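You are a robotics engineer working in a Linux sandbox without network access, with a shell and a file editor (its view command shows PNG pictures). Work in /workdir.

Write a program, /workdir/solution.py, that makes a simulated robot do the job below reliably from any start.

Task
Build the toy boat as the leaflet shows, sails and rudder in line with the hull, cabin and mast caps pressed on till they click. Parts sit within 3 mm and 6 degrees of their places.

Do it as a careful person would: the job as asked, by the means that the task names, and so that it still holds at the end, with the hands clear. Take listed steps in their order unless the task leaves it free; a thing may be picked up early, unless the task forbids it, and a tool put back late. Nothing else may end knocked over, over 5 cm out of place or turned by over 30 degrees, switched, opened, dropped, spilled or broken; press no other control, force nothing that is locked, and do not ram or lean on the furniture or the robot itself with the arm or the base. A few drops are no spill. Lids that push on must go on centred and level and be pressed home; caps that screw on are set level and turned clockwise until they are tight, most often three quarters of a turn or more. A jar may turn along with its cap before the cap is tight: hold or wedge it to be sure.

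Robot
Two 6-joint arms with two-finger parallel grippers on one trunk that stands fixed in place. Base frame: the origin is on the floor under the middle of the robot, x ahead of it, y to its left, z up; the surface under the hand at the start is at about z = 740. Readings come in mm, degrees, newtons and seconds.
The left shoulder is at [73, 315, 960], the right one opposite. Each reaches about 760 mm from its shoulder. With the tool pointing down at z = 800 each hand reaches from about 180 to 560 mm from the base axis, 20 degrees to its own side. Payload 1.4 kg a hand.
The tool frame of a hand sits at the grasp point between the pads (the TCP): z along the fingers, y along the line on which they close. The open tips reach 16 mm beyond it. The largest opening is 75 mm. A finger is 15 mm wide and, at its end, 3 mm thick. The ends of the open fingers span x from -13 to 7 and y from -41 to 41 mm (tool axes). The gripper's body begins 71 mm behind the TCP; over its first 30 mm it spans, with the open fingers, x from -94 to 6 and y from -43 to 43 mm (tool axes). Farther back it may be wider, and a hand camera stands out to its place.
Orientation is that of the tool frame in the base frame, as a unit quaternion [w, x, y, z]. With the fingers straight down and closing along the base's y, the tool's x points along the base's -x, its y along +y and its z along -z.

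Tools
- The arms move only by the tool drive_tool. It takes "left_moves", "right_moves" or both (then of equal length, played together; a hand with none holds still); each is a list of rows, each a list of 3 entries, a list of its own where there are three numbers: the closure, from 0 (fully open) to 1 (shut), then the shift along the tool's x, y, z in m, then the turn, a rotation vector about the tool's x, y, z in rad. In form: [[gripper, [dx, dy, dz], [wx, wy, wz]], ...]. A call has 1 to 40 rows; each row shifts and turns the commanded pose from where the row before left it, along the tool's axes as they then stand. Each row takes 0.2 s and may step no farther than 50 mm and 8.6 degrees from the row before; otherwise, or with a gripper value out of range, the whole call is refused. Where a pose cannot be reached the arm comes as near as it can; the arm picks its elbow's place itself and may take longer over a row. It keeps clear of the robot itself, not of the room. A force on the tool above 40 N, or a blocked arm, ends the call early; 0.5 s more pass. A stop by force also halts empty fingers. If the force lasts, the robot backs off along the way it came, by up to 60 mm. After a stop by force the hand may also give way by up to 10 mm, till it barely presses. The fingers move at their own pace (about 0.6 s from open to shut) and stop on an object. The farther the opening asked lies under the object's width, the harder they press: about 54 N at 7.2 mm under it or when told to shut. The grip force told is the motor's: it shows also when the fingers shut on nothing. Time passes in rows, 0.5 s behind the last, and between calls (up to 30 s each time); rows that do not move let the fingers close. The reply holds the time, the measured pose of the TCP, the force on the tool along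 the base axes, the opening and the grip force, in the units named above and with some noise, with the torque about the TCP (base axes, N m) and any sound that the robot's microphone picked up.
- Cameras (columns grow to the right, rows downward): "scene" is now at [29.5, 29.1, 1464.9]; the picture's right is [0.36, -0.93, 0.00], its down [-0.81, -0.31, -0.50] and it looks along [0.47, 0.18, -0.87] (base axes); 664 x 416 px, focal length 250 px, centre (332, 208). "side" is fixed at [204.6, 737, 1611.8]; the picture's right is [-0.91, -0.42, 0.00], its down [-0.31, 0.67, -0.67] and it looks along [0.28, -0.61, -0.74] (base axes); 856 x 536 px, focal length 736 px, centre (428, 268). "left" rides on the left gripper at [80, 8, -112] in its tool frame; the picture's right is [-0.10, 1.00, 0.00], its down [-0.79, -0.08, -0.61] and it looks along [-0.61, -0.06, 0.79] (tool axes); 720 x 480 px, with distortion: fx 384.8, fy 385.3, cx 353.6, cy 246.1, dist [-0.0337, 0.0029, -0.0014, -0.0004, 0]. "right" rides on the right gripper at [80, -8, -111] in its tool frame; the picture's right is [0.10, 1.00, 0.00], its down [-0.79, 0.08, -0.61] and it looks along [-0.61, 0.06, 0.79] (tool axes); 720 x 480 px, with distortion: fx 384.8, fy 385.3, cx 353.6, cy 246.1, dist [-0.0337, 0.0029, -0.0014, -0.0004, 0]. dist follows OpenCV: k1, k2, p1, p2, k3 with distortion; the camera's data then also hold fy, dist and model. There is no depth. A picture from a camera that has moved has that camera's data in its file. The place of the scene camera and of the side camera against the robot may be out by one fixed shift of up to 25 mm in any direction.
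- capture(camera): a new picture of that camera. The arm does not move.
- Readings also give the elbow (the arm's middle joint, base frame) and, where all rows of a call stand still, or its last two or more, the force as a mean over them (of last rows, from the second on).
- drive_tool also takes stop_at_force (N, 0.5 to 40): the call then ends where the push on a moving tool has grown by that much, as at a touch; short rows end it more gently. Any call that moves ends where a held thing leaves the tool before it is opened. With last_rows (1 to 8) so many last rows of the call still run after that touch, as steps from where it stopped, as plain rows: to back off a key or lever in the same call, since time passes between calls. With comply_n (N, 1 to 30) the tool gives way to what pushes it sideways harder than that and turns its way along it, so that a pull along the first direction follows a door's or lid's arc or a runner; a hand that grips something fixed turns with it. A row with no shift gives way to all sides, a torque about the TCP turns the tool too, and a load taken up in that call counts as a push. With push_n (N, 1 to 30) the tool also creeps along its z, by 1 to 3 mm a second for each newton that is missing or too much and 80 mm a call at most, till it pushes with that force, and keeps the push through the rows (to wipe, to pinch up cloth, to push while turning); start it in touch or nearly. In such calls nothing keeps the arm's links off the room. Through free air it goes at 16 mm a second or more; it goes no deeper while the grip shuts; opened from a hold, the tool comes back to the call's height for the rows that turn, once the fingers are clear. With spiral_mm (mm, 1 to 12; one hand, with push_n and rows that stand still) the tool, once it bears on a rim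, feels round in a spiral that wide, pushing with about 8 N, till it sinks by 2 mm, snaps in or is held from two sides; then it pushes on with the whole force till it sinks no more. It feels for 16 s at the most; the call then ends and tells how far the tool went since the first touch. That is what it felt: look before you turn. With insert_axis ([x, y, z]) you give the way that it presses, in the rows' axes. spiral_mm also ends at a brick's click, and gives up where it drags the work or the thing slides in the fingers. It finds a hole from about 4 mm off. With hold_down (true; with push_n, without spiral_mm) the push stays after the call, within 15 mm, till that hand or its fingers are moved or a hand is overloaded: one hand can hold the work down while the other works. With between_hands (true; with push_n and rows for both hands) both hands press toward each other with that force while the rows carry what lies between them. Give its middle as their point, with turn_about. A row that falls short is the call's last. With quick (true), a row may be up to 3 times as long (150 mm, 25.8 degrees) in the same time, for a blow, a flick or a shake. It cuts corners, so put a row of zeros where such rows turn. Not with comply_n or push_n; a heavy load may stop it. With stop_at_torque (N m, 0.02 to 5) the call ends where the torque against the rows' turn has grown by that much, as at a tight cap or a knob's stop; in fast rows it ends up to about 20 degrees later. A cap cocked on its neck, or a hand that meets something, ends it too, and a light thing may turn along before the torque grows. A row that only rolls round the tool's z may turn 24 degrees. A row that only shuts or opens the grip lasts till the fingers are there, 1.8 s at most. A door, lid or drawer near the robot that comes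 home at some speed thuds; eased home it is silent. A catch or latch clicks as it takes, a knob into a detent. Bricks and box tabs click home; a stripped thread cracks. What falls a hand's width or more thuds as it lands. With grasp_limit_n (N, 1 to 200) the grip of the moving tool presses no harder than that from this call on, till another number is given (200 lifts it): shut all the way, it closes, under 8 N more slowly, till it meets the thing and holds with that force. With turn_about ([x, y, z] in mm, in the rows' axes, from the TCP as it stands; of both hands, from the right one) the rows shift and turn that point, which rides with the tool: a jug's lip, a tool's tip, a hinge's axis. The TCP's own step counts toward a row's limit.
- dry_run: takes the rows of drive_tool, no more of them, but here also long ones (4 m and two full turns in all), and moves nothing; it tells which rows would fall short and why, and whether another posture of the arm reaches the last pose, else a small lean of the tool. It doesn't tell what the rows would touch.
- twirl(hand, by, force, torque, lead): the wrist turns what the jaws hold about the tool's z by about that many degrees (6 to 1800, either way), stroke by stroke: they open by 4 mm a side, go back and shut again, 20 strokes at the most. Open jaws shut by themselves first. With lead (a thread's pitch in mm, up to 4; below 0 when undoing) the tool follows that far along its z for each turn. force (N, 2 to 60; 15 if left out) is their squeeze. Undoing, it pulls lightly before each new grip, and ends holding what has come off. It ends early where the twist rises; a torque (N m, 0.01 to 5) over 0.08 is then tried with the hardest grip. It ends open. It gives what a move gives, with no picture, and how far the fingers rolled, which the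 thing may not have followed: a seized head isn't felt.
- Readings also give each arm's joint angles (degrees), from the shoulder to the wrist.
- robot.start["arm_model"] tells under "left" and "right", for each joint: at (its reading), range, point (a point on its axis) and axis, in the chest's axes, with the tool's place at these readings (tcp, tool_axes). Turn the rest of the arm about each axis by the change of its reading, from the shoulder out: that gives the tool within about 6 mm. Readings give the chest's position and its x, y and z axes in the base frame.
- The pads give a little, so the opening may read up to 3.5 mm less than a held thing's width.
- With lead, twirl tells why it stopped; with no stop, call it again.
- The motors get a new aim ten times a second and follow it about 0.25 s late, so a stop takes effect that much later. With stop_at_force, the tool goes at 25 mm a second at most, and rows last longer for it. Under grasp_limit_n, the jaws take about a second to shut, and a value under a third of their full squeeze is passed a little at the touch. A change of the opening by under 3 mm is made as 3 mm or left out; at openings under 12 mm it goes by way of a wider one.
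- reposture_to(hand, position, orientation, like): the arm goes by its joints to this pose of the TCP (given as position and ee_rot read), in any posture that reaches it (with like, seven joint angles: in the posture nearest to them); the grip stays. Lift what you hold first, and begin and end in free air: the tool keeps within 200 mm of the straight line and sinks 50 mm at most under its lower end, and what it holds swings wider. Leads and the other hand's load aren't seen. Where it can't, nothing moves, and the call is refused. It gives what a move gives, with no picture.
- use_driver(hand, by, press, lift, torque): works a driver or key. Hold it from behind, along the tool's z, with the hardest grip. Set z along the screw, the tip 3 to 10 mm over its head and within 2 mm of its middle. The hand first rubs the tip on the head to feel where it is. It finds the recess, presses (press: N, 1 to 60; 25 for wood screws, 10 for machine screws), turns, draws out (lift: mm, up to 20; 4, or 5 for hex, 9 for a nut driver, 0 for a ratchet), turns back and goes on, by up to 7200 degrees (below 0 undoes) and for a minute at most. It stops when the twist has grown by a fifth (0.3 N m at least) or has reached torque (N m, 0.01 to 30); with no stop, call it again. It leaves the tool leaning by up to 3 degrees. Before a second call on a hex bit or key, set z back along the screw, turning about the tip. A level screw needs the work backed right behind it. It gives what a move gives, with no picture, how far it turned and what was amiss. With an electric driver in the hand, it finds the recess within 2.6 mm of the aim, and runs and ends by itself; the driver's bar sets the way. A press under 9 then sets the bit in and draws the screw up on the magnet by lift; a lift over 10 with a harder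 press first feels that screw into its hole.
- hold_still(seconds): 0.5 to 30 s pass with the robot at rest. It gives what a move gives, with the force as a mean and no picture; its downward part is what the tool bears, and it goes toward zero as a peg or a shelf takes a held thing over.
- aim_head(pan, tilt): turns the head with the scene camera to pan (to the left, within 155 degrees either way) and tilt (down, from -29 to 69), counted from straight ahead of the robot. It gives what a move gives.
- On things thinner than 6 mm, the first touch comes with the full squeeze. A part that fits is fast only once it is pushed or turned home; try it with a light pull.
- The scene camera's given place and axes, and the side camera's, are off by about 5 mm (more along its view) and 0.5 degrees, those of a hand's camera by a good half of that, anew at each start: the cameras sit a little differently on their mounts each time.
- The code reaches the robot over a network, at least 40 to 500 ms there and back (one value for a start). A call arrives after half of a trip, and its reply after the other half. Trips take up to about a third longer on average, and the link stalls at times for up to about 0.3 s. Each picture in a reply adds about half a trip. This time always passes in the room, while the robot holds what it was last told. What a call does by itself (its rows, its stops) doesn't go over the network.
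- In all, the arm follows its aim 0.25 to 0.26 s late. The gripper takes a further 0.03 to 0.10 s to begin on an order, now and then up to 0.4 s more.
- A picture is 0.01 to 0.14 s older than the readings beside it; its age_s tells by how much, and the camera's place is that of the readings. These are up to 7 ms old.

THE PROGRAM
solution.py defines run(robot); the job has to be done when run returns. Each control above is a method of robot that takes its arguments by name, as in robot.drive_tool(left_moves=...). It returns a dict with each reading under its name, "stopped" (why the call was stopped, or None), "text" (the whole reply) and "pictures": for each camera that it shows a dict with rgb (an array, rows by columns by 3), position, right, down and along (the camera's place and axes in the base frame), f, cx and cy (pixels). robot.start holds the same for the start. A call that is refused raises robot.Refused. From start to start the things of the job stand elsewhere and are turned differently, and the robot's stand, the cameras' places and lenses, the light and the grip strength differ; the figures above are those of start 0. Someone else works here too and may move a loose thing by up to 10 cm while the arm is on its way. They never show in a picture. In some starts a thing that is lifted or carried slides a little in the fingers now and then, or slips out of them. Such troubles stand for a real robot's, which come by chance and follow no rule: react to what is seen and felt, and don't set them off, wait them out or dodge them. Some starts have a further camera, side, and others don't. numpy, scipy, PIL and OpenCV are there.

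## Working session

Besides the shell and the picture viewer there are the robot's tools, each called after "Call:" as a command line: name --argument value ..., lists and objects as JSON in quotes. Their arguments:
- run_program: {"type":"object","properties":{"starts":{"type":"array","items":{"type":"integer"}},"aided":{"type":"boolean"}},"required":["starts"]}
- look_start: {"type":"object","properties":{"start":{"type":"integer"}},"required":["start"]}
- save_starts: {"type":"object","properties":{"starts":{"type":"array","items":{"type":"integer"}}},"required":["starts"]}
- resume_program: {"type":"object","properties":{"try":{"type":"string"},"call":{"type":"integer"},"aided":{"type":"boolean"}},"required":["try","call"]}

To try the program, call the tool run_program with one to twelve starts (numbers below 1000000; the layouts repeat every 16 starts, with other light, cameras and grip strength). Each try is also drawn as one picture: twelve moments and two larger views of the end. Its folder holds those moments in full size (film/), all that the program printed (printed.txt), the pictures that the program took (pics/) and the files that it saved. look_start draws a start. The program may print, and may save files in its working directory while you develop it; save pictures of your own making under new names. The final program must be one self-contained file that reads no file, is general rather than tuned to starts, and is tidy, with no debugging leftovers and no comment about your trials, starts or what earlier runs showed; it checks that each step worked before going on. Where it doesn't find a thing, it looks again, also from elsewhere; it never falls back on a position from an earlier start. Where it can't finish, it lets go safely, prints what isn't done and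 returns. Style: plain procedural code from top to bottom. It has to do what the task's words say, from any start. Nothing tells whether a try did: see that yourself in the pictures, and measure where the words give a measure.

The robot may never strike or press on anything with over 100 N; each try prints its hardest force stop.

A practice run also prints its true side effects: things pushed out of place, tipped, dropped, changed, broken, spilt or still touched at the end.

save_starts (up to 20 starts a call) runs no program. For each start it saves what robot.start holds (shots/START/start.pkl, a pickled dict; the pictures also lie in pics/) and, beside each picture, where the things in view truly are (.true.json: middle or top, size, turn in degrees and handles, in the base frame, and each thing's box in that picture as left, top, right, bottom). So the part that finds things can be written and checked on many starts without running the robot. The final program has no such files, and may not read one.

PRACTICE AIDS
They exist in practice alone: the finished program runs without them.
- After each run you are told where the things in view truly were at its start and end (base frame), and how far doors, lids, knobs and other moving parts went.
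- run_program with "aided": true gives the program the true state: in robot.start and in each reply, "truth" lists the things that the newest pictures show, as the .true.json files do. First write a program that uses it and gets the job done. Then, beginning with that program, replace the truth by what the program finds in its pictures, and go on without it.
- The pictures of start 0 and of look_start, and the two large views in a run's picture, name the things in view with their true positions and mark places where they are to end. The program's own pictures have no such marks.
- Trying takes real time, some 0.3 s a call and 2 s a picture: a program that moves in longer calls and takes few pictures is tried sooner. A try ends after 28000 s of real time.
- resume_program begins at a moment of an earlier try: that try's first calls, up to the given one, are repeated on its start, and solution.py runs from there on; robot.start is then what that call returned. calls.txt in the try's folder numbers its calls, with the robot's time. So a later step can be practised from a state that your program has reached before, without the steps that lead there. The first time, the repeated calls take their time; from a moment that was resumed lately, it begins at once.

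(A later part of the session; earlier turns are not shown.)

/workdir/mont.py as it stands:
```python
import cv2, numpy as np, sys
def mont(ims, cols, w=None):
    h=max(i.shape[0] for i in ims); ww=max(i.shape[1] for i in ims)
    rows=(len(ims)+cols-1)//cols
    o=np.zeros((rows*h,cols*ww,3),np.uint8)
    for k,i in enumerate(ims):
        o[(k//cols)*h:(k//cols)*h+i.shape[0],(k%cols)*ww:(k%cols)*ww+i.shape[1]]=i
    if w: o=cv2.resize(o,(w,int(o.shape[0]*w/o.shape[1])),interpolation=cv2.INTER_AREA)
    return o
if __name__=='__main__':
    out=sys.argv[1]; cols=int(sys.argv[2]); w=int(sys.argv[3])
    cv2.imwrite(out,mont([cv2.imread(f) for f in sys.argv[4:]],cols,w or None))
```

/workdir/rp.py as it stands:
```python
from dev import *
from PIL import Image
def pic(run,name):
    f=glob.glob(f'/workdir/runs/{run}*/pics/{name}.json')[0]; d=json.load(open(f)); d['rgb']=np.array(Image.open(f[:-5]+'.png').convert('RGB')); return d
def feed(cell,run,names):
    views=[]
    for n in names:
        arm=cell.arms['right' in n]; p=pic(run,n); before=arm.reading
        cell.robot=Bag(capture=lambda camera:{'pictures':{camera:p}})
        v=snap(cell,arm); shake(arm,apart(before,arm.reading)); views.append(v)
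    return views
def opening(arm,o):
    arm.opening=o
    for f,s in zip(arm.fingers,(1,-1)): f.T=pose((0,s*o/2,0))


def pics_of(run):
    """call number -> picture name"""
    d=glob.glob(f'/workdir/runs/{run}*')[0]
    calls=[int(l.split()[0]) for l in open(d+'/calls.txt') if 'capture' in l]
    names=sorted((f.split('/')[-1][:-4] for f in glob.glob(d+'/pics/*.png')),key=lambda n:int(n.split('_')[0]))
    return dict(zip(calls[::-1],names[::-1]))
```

Call:
run_program --starts '[602,606,609,610,611,612,613,615,616,619,621,624]'

```text
start 602: the program ran to its end; ended at 710 s after 574 calls; force stops 0; side effects: none; picture: runs/062_start602/film.png
truly, at the start (base frame, mm): boat hull middle [410.0, 215.0, 773.0], turned 28.0 degrees; ballast weight middle [610.0, 259.0, 756.0], turned 40.0 degrees; life ring middle [608.0, 53.0, 747.0], turned 141.0 degrees; rudder middle [545.0, 462.0, 769.0], turned 119.0 degrees; mast middle [401.0, 517.0, 827.0], turned -61.0 degrees; white sail middle [455.0, 522.0, 831.0], turned -61.0 degrees; mast middle [430.0, 465.0, 827.0], turned -61.0 degrees; red sail middle [499.0, 546.0, 831.0], turned -61.0 degrees; boat cabin middle [647.0, -60.0, 751.0], turned -38.0 degrees; mast cap middle [428.0, 42.0, 750.0], turned -128.0 degrees; mast cap middle [446.0, -28.0, 750.0], turned 62.0 degrees; rigging block middle [464.0, 501.0, 777.0], turned -61.0 degrees
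truly, at the end (base frame, mm): boat hull middle [303.0, 60.0, 773.0], turned -90.0 degrees; ballast weight middle [304.0, 39.0, 779.0], turned -19.0 degrees; life ring middle [304.0, 141.0, 788.0], turned 107.0 degrees; rudder middle [305.0, 205.0, 771.0], turned -90.0 degrees; mast middle [303.0, 97.0, 855.0], turned -114.0 degrees; white sail middle [301.0, 139.0, 858.0], turned -88.0 degrees; mast middle [302.0, -12.0, 855.0], turned -143.0 degrees; red sail middle [301.0, 29.0, 858.0], turned -89.0 degrees; boat cabin middle [303.0, 40.0, 791.0], turned 89.0 degrees; mast cap middle [301.0, -9.0, 930.0], turned -97.0 degrees; mast cap middle [302.0, 101.0, 930.0], turned 105.0 degrees; rigging block middle [464.0, 501.0, 777.0], turned -61.0 degrees
The boat is built.

start 606: the program ran to its end; ended at 815 s after 598 calls; force stops 0; side effects: none; picture: runs/062_start606/film.png
truly, at the start (base frame, mm): boat hull middle [531.0, 82.0, 773.0], turned -177.0 degrees; ballast weight middle [312.0, -247.0, 756.0], turned 102.0 degrees; life ring middle [645.0, -45.0, 747.0], turned -90.0 degrees; rudder middle [444.0, 225.0, 769.0], turned 71.0 degrees; mast middle [388.0, 368.0, 827.0], turned -109.0 degrees; white sail middle [428.0, 331.0, 831.0], turned -109.0 degrees; mast middle [368.0, 312.0, 827.0], turned -109.0 degrees; red sail middle [475.0, 315.0, 831.0], turned -109.0 degrees; boat cabin middle [569.0, -193.0, 751.0], turned 97.0 degrees; mast cap middle [565.0, -284.0, 750.0], turned -19.0 degrees; mast cap middle [506.0, -414.0, 750.0], turned -151.0 degrees; rigging block middle [418.0, 311.0, 777.0], turned -109.0 degrees
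truly, at the end (base frame, mm): boat hull middle [334.0, 2.0, 773.0], turned -120.0 degrees; ballast weight middle [324.0, -15.0, 778.0], turned 55.0 degrees; life ring middle [376.0, 73.0, 788.0], turned -61.0 degrees; rudder middle [406.0, 127.0, 771.0], turned -120.0 degrees; mast middle [352.0, 34.0, 855.0], turned 157.0 degrees; white sail middle [372.0, 71.0, 858.0], turned -119.0 degrees; mast middle [297.0, -60.0, 855.0], turned 127.0 degrees; red sail middle [318.0, -24.0, 858.0], turned -121.0 degrees; boat cabin middle [324.0, -16.0, 791.0], turned -120.0 degrees; mast cap middle [297.0, -57.0, 930.0], turned 15.0 degrees; mast cap middle [353.0, 37.0, 930.0], turned -89.0 degrees; rigging block middle [418.0, 311.0, 777.0], turned -109.0 degrees
The boat is built.

start 609: the program ran to its end; ended at 977 s after 654 calls; force stops 0; side effects: none; picture: runs/062_start609/film.png
truly, at the start (base frame, mm): boat hull middle [453.0, 102.0, 773.0], turned -12.0 degrees; ballast weight middle [683.0, -97.0, 756.0], turned 103.0 degrees; life ring middle [528.0, -118.0, 747.0], turned 29.0 degrees; rudder middle [544.0, 262.0, 769.0], turned 89.0 degrees; mast middle [447.0, 382.0, 827.0], turned -91.0 degrees; white sail middle [496.0, 359.0, 831.0], turned -91.0 degrees; mast middle [445.0, 322.0, 827.0], turned -91.0 degrees; red sail middle [546.0, 357.0, 831.0], turned -91.0 degrees; boat cabin middle [640.0, -33.0, 751.0], turned -69.0 degrees; mast cap middle [540.0, -27.0, 750.0], turned 151.0 degrees; mast cap middle [654.0, -364.0, 750.0], turned -161.0 degrees; rigging block middle [493.0, 336.0, 777.0], turned -91.0 degrees
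truly, at the end (base frame, mm): boat hull middle [313.0, 65.0, 773.0], turned -89.0 degrees; ballast weight middle [314.0, 46.0, 779.0], turned 165.0 degrees; life ring middle [311.0, 147.0, 788.0], turned 101.0 degrees; rudder middle [311.0, 210.0, 771.0], turned -90.0 degrees; mast middle [312.0, 103.0, 855.0], turned -114.0 degrees; white sail middle [311.0, 144.0, 858.0], turned -89.0 degrees; mast middle [313.0, -7.0, 855.0], turned -141.0 degrees; red sail middle [314.0, 34.0, 858.0], turned -92.0 degrees; boat cabin middle [313.0, 45.0, 791.0], turned 91.0 degrees; mast cap middle [312.0, -4.0, 930.0], turned 151.0 degrees; mast cap middle [312.0, 105.0, 930.0], turned -90.0 degrees; rigging block middle [493.0, 336.0, 777.0], turned -91.0 degrees
The boat is built.

start 610: the program ran to its end; ended at 773 s after 629 calls; force stops 0; side effects: none; picture: runs/062_start610/film.png
truly, at the start (base frame, mm): boat hull middle [530.0, 24.0, 773.0], turned 146.0 degrees; ballast weight middle [323.0, -77.0, 756.0], turned -56.0 degrees; life ring middle [311.0, -247.0, 747.0], turned -121.0 degrees; rudder middle [547.0, 207.0, 769.0], turned 58.0 degrees; mast middle [524.0, 360.0, 827.0], turned -122.0 degrees; white sail middle [555.0, 315.0, 831.0], turned -122.0 degrees; mast middle [492.0, 309.0, 827.0], turned -122.0 degrees; red sail middle [597.0, 288.0, 831.0], turned -122.0 degrees; boat cabin middle [506.0, -249.0, 751.0], turned 126.0 degrees; mast cap middle [566.0, -255.0, 750.0], turned 94.0 degrees; mast cap middle [516.0, -131.0, 750.0], turned 157.0 degrees; rigging block middle [540.0, 297.0, 777.0], turned -122.0 degrees
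truly, at the end (base frame, mm): boat hull middle [348.0, 80.0, 773.0], turned -64.0 degrees; ballast weight middle [357.0, 61.0, 778.0], turned -87.0 degrees; life ring middle [313.0, 153.0, 788.0], turned 146.0 degrees; rudder middle [285.0, 211.0, 771.0], turned -65.0 degrees; mast middle [331.0, 114.0, 855.0], turned -174.0 degrees; white sail middle [314.0, 152.0, 858.0], turned -66.0 degrees; mast middle [379.0, 15.0, 855.0], turned -147.0 degrees; red sail middle [362.0, 52.0, 858.0], turned -66.0 degrees; boat cabin middle [357.0, 62.0, 791.0], turned 116.0 degrees; mast cap middle [329.0, 116.0, 930.0], turned 148.0 degrees; mast cap middle [376.0, 17.0, 930.0], turned 180.0 degrees
The boat is built.

start 611: the program ran to its end; ended at 1116 s after 705 calls; force stops 0; side effects: none; picture: runs/062_start611/film.png
truly, at the start (base frame, mm): boat hull middle [440.0, 220.0, 773.0], turned 38.0 degrees; ballast weight middle [493.0, -80.0, 756.0], turned -23.0 degrees; life ring middle [379.0, -58.0, 747.0], turned 117.0 degrees; rudder middle [441.0, 410.0, 769.0], turned 56.0 degrees; mast middle [425.0, 563.0, 827.0], turned -124.0 degrees; white sail middle [454.0, 517.0, 831.0], turned -124.0 degrees; mast middle [391.0, 514.0, 827.0], turned -124.0 degrees; red sail middle [495.0, 489.0, 831.0], turned -124.0 degrees; boat cabin middle [589.0, 9.0, 751.0], turned 115.0 degrees; mast cap middle [421.0, -201.0, 750.0], turned -138.0 degrees; mast cap middle [609.0, -132.0, 750.0], turned -158.0 degrees; rigging block middle [439.0, 500.0, 777.0], turned -124.0 degrees
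truly, at the end (base frame, mm): boat hull middle [309.0, 39.0, 773.0], turned -105.0 degrees; ballast weight middle [304.0, 21.0, 779.0], turned 6.0 degrees; life ring middle [330.0, 118.0, 788.0], turned 85.0 degrees; rudder middle [348.0, 179.0, 771.0], turned -105.0 degrees; mast middle [318.0, 76.0, 855.0], turned 173.0 degrees; white sail middle [331.0, 116.0, 858.0], turned -108.0 degrees; mast middle [291.0, -31.0, 855.0], turned 159.0 degrees; red sail middle [304.0, 9.0, 858.0], turned -108.0 degrees; boat cabin middle [304.0, 20.0, 791.0], turned 75.0 degrees; mast cap middle [318.0, 79.0, 930.0], turned -141.0 degrees; mast cap middle [293.0, -28.0, 930.0], turned -127.0 degrees; rigging block middle [439.0, 500.0, 777.0], turned -124.0 degrees
The boat is built.

start 612: the program ran to its end; ended at 748 s after 600 calls; force stops 0; side effects: none; picture: runs/062_start612/film.png
truly, at the start (base frame, mm): boat hull middle [579.0, -14.0, 773.0], turned 7.0 degrees; ballast weight middle [334.0, -126.0, 756.0], turned -1.0 degrees; life ring middle [568.0, -459.0, 747.0], turned 172.0 degrees; rudder middle [606.0, 127.0, 769.0], turned 106.0 degrees; mast middle [478.0, 212.0, 827.0], turned -74.0 degrees; white sail middle [532.0, 204.0, 831.0], turned -74.0 degrees; mast middle [494.0, 154.0, 827.0], turned -74.0 degrees; red sail middle [580.0, 218.0, 831.0], turned -74.0 degrees; boat cabin middle [552.0, -189.0, 751.0], turned 0.0 degrees; mast cap middle [445.0, -159.0, 750.0], turned -64.0 degrees; mast cap middle [537.0, -360.0, 750.0], turned -171.0 degrees; rigging block middle [536.0, 182.0, 777.0], turned -74.0 degrees
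truly, at the end (base frame, mm): boat hull middle [310.0, 33.0, 773.0], turned -105.0 degrees; ballast weight middle [304.0, 14.0, 779.0], turned 104.0 degrees; life ring middle [332.0, 113.0, 788.0], turned -95.0 degrees; rudder middle [349.0, 173.0, 771.0], turned -105.0 degrees; mast middle [320.0, 69.0, 855.0], turned -107.0 degrees; white sail middle [330.0, 110.0, 858.0], turned -104.0 degrees; mast middle [292.0, -37.0, 855.0], turned -142.0 degrees; red sail middle [301.0, 4.0, 858.0], turned -104.0 degrees; boat cabin middle [305.0, 14.0, 791.0], turned 75.0 degrees; mast cap middle [294.0, -34.0, 930.0], turned -67.0 degrees; mast cap middle [321.0, 72.0, 930.0], turned -125.0 degrees
The boat is built.

start 613: the program ran to its end; ended at 744 s after 628 calls; force stops 0; side effects: none; picture: runs/062_start613/film.png
truly, at the start (base frame, mm): boat hull middle [500.0, -79.0, 773.0], turned -104.0 degrees; ballast weight middle [525.0, -286.0, 756.0], turned 121.0 degrees; life ring middle [647.0, -373.0, 747.0], turned 67.0 degrees; rudder middle [454.0, 167.0, 769.0], turned 60.0 degrees; mast middle [425.0, 318.0, 827.0], turned -120.0 degrees; white sail middle [458.0, 274.0, 831.0], turned -120.0 degrees; mast middle [396.0, 266.0, 827.0], turned -120.0 degrees; red sail middle [501.0, 250.0, 831.0], turned -120.0 degrees; boat cabin middle [398.0, -352.0, 751.0], turned -164.0 degrees; mast cap middle [580.0, -366.0, 750.0], turned -134.0 degrees; mast cap middle [664.0, 2.0, 750.0], turned -27.0 degrees; rigging block middle [445.0, 256.0, 777.0], turned -120.0 degrees
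truly, at the end (base frame, mm): boat hull middle [308.0, -4.0, 773.0], turned -76.0 degrees; ballast weight middle [313.0, -22.0, 779.0], turned 61.0 degrees; life ring middle [289.0, 77.0, 788.0], turned 142.0 degrees; rudder middle [273.0, 137.0, 771.0], turned -77.0 degrees; mast middle [299.0, 33.0, 855.0], turned -174.0 degrees; white sail middle [291.0, 74.0, 858.0], turned -79.0 degrees; mast middle [325.0, -74.0, 855.0], turned -156.0 degrees; red sail middle [316.0, -33.0, 858.0], turned -76.0 degrees; boat cabin middle [313.0, -23.0, 791.0], turned -76.0 degrees; mast cap middle [299.0, 35.0, 930.0], turned -89.0 degrees; mast cap middle [324.0, -71.0, 930.0], turned -53.0 degrees
The boat is built.

start 615: the program ran to its end; ended at 763 s after 629 calls; force stops 0; side effects: none; picture: runs/062_start615/film.png
truly, at the start (base frame, mm): boat hull middle [387.0, -274.0, 773.0], turned -144.0 degrees; ballast weight middle [531.0, 88.0, 756.0], turned 38.0 degrees; life ring middle [565.0, -8.0, 747.0], turned 125.0 degrees; rudder middle [456.0, 222.0, 769.0], turned 57.0 degrees; mast middle [435.0, 375.0, 827.0], turned -123.0 degrees; white sail middle [465.0, 329.0, 831.0], turned -123.0 degrees; mast middle [403.0, 324.0, 827.0], turned -123.0 degrees; red sail middle [508.0, 302.0, 831.0], turned -123.0 degrees; boat cabin middle [682.0, -317.0, 751.0], turned -3.0 degrees; mast cap middle [468.0, -9.0, 750.0], turned 170.0 degrees; mast cap middle [647.0, -80.0, 750.0], turned 160.0 degrees; rigging block middle [451.0, 311.0, 777.0], turned -123.0 degrees
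truly, at the end (base frame, mm): boat hull middle [310.0, 15.0, 773.0], turned -106.0 degrees; ballast weight middle [305.0, -5.0, 779.0], turned -31.0 degrees; life ring middle [332.0, 94.0, 788.0], turned 155.0 degrees; rudder middle [350.0, 154.0, 771.0], turned -109.0 degrees; mast middle [320.0, 51.0, 855.0], turned 149.0 degrees; white sail middle [332.0, 91.0, 858.0], turned -106.0 degrees; mast middle [292.0, -55.0, 855.0], turned -143.0 degrees; red sail middle [305.0, -16.0, 858.0], turned -107.0 degrees; boat cabin middle [305.0, -5.0, 791.0], turned 75.0 degrees; mast cap middle [321.0, 54.0, 930.0], turned 156.0 degrees; mast cap middle [294.0, -53.0, 930.0], turned 175.0 degrees; rigging block middle [451.0, 311.0, 777.0], turned -122.0 degrees
The boat is built.

start 616: the program ran to its end; ended at 2426 s after 1462 calls; force stops 0; side effects: none; picture: runs/062_start616/film.png
truly, at the start (base frame, mm): boat hull middle [609.0, 38.0, 773.0], turned 100.0 degrees; ballast weight middle [488.0, 8.0, 756.0], turned -76.0 degrees; life ring middle [465.0, 207.0, 747.0], turned -139.0 degrees; rudder middle [594.0, 337.0, 769.0], turned 130.0 degrees; mast middle [441.0, 364.0, 827.0], turned -50.0 degrees; white sail middle [494.0, 379.0, 831.0], turned -50.0 degrees; mast middle [480.0, 318.0, 827.0], turned -50.0 degrees; red sail middle [533.0, 411.0, 831.0], turned -50.0 degrees; boat cabin middle [401.0, -224.0, 751.0], turned 29.0 degrees; mast cap middle [543.0, -323.0, 750.0], turned 79.0 degrees; mast cap middle [435.0, 64.0, 750.0], turned 177.0 degrees; rigging block middle [507.0, 360.0, 777.0], turned -50.0 degrees
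truly, at the end (base frame, mm): boat hull middle [304.0, 33.0, 773.0], turned -106.0 degrees; ballast weight middle [298.0, 13.0, 779.0], turned -49.0 degrees; life ring middle [327.0, 111.0, 788.0], turned 131.0 degrees; rudder middle [344.0, 172.0, 771.0], turned -107.0 degrees; mast middle [315.0, 66.0, 855.0], turned -106.0 degrees; white sail middle [493.0, 377.0, 831.0], turned -48.0 degrees; mast middle [283.0, -40.0, 855.0], turned -137.0 degrees; red sail middle [647.0, 349.0, 770.0], turned -50.0 degrees; boat cabin middle [298.0, 13.0, 791.0], turned 74.0 degrees; mast cap middle [543.0, -323.0, 750.0], turned 79.0 degrees; mast cap middle [435.0, 64.0, 750.0], turned 177.0 degrees; rigging block middle [506.0, 359.0, 777.0], turned -50.0 degrees
Stopped: the fingers missed the red sail. Not done: fitting the red sail, fitting the white sail, fitting the mast cap, fitting the mast cap, looking the boat over, drawing the hands back.

start 619: the program ran to its end; ended at 751 s after 605 calls; force stops 0; side effects: none; picture: runs/062_start619/film.png
truly, at the start (base frame, mm): boat hull middle [333.0, 219.0, 773.0], turned -98.0 degrees; ballast weight middle [460.0, 44.0, 756.0], turned -54.0 degrees; life ring middle [563.0, 70.0, 747.0], turned -76.0 degrees; rudder middle [556.0, 530.0, 769.0], turned 123.0 degrees; mast middle [408.0, 575.0, 827.0], turned -57.0 degrees; white sail middle [462.0, 584.0, 831.0], turned -57.0 degrees; mast middle [440.0, 525.0, 827.0], turned -57.0 degrees; red sail middle [504.0, 611.0, 831.0], turned -57.0 degrees; boat cabin middle [587.0, -86.0, 751.0], turned 81.0 degrees; mast cap middle [501.0, 161.0, 750.0], turned -44.0 degrees; mast cap middle [430.0, -38.0, 750.0], turned -164.0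 degrees; rigging block middle [472.0, 563.0, 777.0], turned -57.0 degrees
truly, at the end (base frame, mm): boat hull middle [310.0, 44.0, 773.0], turned -105.0 degrees; ballast weight middle [305.0, 25.0, 779.0], turned -42.0 degrees; life ring middle [332.0, 123.0, 788.0], turned -107.0 degrees; rudder middle [348.0, 184.0, 771.0], turned -105.0 degrees; mast middle [320.0, 80.0, 855.0], turned -126.0 degrees; white sail middle [331.0, 120.0, 858.0], turned -105.0 degrees; mast middle [290.0, -25.0, 855.0], turned -128.0 degrees; red sail middle [299.0, 15.0, 858.0], turned -103.0 degrees; boat cabin middle [305.0, 25.0, 791.0], turned 75.0 degrees; mast cap middle [290.0, -22.0, 930.0], turned -29.0 degrees; mast cap middle [321.0, 82.0, 930.0], turned -103.0 degrees; rigging block middle [472.0, 563.0, 777.0], turned -57.0 degrees
The boat is built.

start 621: the program ran to its end; ended at 732 s after 573 calls; force stops 0; side effects: none; picture: runs/062_start621/film.png
truly, at the start (base frame, mm): boat hull middle [475.0, 119.0, 773.0], turned 168.0 degrees; ballast weight middle [626.0, 240.0, 756.0], turned 0.0 degrees; life ring middle [599.0, -144.0, 747.0], turned -84.0 degrees; rudder middle [500.0, 359.0, 769.0], turned 101.0 degrees; mast middle [379.0, 455.0, 827.0], turned -79.0 degrees; white sail middle [433.0, 443.0, 831.0], turned -79.0 degrees; mast middle [391.0, 396.0, 827.0], turned -79.0 degrees; red sail middle [482.0, 453.0, 831.0], turned -79.0 degrees; boat cabin middle [499.0, -115.0, 751.0], turned 64.0 degrees; mast cap middle [443.0, -8.0, 750.0], turned 156.0 degrees; mast cap middle [591.0, -42.0, 750.0], turned -24.0 degrees; rigging block middle [435.0, 420.0, 777.0], turned -79.0 degrees
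truly, at the end (base frame, mm): boat hull middle [309.0, 37.0, 773.0], turned -106.0 degrees; ballast weight middle [304.0, 18.0, 779.0], turned -88.0 degrees; life ring middle [331.0, 116.0, 788.0], turned -9.0 degrees; rudder middle [349.0, 177.0, 771.0], turned -106.0 degrees; mast middle [320.0, 73.0, 855.0], turned -121.0 degrees; white sail middle [331.0, 113.0, 858.0], turned -105.0 degrees; mast middle [290.0, -33.0, 855.0], turned -141.0 degrees; red sail middle [303.0, 7.0, 858.0], turned -107.0 degrees; boat cabin middle [304.0, 18.0, 791.0], turned 74.0 degrees; mast cap middle [321.0, 76.0, 930.0], turned 122.0 degrees; mast cap middle [292.0, -30.0, 930.0], turned -27.0 degrees; rigging block middle [435.0, 420.0, 777.0], turned -79.0 degrees
The boat is built.

start 624: the program ran to its end; ended at 985 s after 621 calls; force stops 0; side effects: none; picture: runs/062_start624/film.png
truly, at the start (base frame, mm): boat hull middle [385.0, 117.0, 773.0], turned 167.0 degrees; ballast weight middle [454.0, -85.0, 756.0], turned 90.0 degrees; life ring middle [613.0, 61.0, 747.0], turned 44.0 degrees; rudder middle [566.0, 375.0, 769.0], turned 119.0 degrees; mast middle [422.0, 430.0, 827.0], turned -61.0 degrees; white sail middle [476.0, 434.0, 831.0], turned -61.0 degrees; mast middle [451.0, 377.0, 827.0], turned -61.0 degrees; red sail middle [520.0, 458.0, 831.0], turned -61.0 degrees; boat cabin middle [354.0, -118.0, 751.0], turned 179.0 degrees; mast cap middle [583.0, 170.0, 750.0], turned -165.0 degrees; mast cap middle [636.0, 3.0, 750.0], turned -10.0 degrees; rigging block middle [485.0, 413.0, 777.0], turned -61.0 degrees
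truly, at the end (base frame, mm): boat hull middle [310.0, 76.0, 773.0], turned -105.0 degrees; ballast weight middle [305.0, 57.0, 779.0], turned 151.0 degrees; life ring middle [332.0, 155.0, 788.0], turned 15.0 degrees; rudder middle [347.0, 216.0, 771.0], turned -106.0 degrees; mast middle [319.0, 112.0, 855.0], turned -126.0 degrees; white sail middle [327.0, 153.0, 858.0], turned -102.0 degrees; mast middle [291.0, 6.0, 855.0], turned -138.0 degrees; red sail middle [300.0, 46.0, 858.0], turned -102.0 degrees; boat cabin middle [304.0, 57.0, 791.0], turned -105.0 degrees; mast cap middle [293.0, 8.0, 930.0], turned 166.0 degrees; mast cap middle [318.0, 116.0, 930.0], turned 22.0 degrees; rigging block middle [485.0, 413.0, 777.0], turned -61.0 degrees
The boat is built.
```

View /workdir/runs/062_start616/film.png

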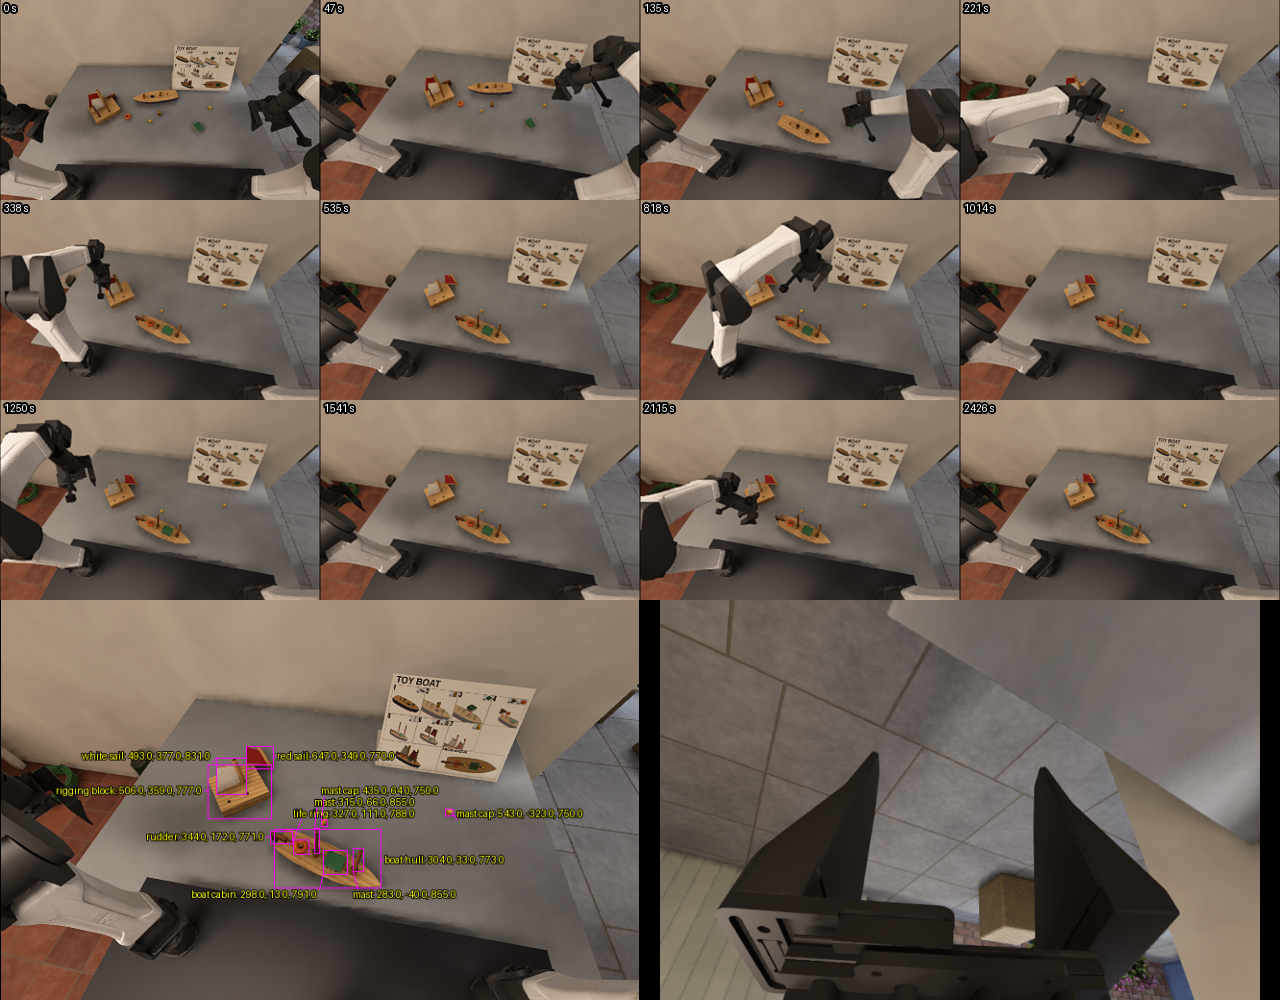

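```bash
cd /workdir && cat runs/062_start616/printed.txt | head -30; wc -l runs/062_start616/calls.txt; cat sl.sh mk.sh; sed -n 1,5p runs/062_start616/calls.txt | cut -c1-300
```

```text
Stopped: the fingers missed the red sail. Not done: fitting the red sail, fitting the white sail, fitting the mast cap, fitting the mast cap, looking the boat over, drawing the hands back.
1462 runs/062_start616/calls.txt
#!/bin/bash
# short log
grep -v "seek \|^\[[0-9 ]*\]    \| off \|pressed\|look v\|attitude\|== state trouble" /workdir/runs/$1*/log.txt | cut -c1-160 | sed -n "${2:-1},${3:-60}p"
#!/bin/bash
# mk.sh ["RUN_start@call ..."] [upto] [runner]
cd /workdir; S=""; for a in $1; do S="$S $(realpath $(ls runs/${a%@*}/state_$(printf %04d ${a#*@})_* | head -1))"; done
echo "RESUME='${S# }'; UPTO=${2:-99}" > /tmp/cfg.py; ./build.sh /tmp/cfg.py src/x_log.py ${3:-src/x_run.py}
1 0.2 s dry_run
2 3.3 s drive_tool
3 3.5 s dry_run
4 6.6 s drive_tool
5 7.8 s aim_head
```

```bash
cd /workdir && awk '$2>=395 && $2<=560' runs/062_start616/calls.txt | awk '{printf "%s:%s:%s ", $1,$2,$4} END{print ""}' | fold -w 200; ls runs/062_start616/pics | grep png | sed 's/.png//' | awk -F_ '$1>=330 && $1<=520' | tr '\n' ' ' | fold -w 200; cat seen.py; ls runs/062_start616 | head
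```

```text
313:399.4:drive_tool 314:399.5:capture 315:401.4:dry_run 316:407.1:drive_tool 317:407.2:dry_run 318:407.3:dry_run 319:410.5:drive_tool 320:410.6:capture 321:410.8:dry_run 322:410.9:dry_run 323:414.5:d
rive_tool 324:414.5:capture 325:414.8:dry_run 326:414.9:dry_run 327:420.2:drive_tool 328:420.3:capture 329:428.7:dry_run 330:428.8:dry_run 331:431.7:drive_tool 332:431.8:capture 333:434.0:dry_run 334:
437.2:drive_tool 335:437.3:dry_run 336:437.5:dry_run 337:443.5:drive_tool 338:443.6:capture 339:445.2:dry_run 340:451.2:drive_tool 341:451.3:dry_run 342:451.4:dry_run 343:454.8:drive_tool 344:454.8:ca
pture 345:455.1:dry_run 346:455.2:dry_run 347:458.0:drive_tool 348:458.0:capture 349:458.3:dry_run 350:458.4:dry_run 351:463.4:drive_tool 352:463.4:capture 353:471.1:dry_run 354:471.2:dry_run 355:473.
9:drive_tool 356:474.0:capture 357:476.1:dry_run 358:479.2:drive_tool 359:479.4:dry_run 360:479.5:dry_run 361:485.2:drive_tool 362:485.3:capture 363:487.5:dry_run 364:493.2:drive_tool 365:493.4:dry_ru
n 366:493.5:dry_run 367:497.2:drive_tool 368:497.3:capture 369:497.5:dry_run 370:497.6:dry_run 371:499.8:drive_tool 372:499.8:capture 373:500.1:dry_run 374:500.3:dry_run 375:505.2:drive_tool 376:505.3
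:capture 377:512.6:dry_run 378:512.7:dry_run 379:515.7:drive_tool 380:515.7:capture 381:518.5:dry_run 382:522.1:drive_tool 383:522.2:dry_run 384:522.3:dry_run 385:527.3:drive_tool 386:527.3:capture 38
7:529.7:dry_run 388:534.7:drive_tool 389:534.8:dry_run 390:534.9:dry_run 391:537.5:drive_tool 392:537.5:capture 393:539.3:dry_run 394:541.6:drive_tool 395:541.8:dry_run 396:541.9:dry_run 397:545.5:dri
ve_tool 398:545.5:capture 399:548.3:dry_run 400:551.9:drive_tool 401:552.0:dry_run 402:552.1:dry_run 403:557.9:drive_tool 404:557.9:capture 
330_left 333_left 339_left 345_left 352_right 358_left 362_left 366_left 371_left 377_right 384_left 388_left 392_left 396_left 403_right 409_left 413_left 418_left 422_left 428_right 435_left 441_lef
t 447_right 452_right 458_left 464_right 471_left 477_right 483_left 490_right 496_left 500_left 502_left 506_left 513_right 515_right 519_right import sys,glob,cv2
from rp import pics_of
from mont import mont
ims=[]
for a in sys.argv[2:]:
    run,call=a.split(':'); m=pics_of(run); c=max(k for k in m if k<=int(call))
    im=cv2.imread(glob.glob(f'/workdir/runs/{run}*/pics/{m[c]}.png')[0])
    if 'scene' not in m[c]: im=im[::-1,::-1].copy()
    W=1560//int(sys.argv[1]); im=cv2.resize(im,(W,W*2//3),interpolation=cv2.INTER_AREA); cv2.putText(im,f'{run[4:]} {c}',(5,18),0,.6,(0,255,255),2); ims.append(im)
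cv2.imwrite('/workdir/view/a.png',mont(ims,int(sys.argv[1])))
calls.txt
film
film.png
pics
printed.txt
solution.py
```

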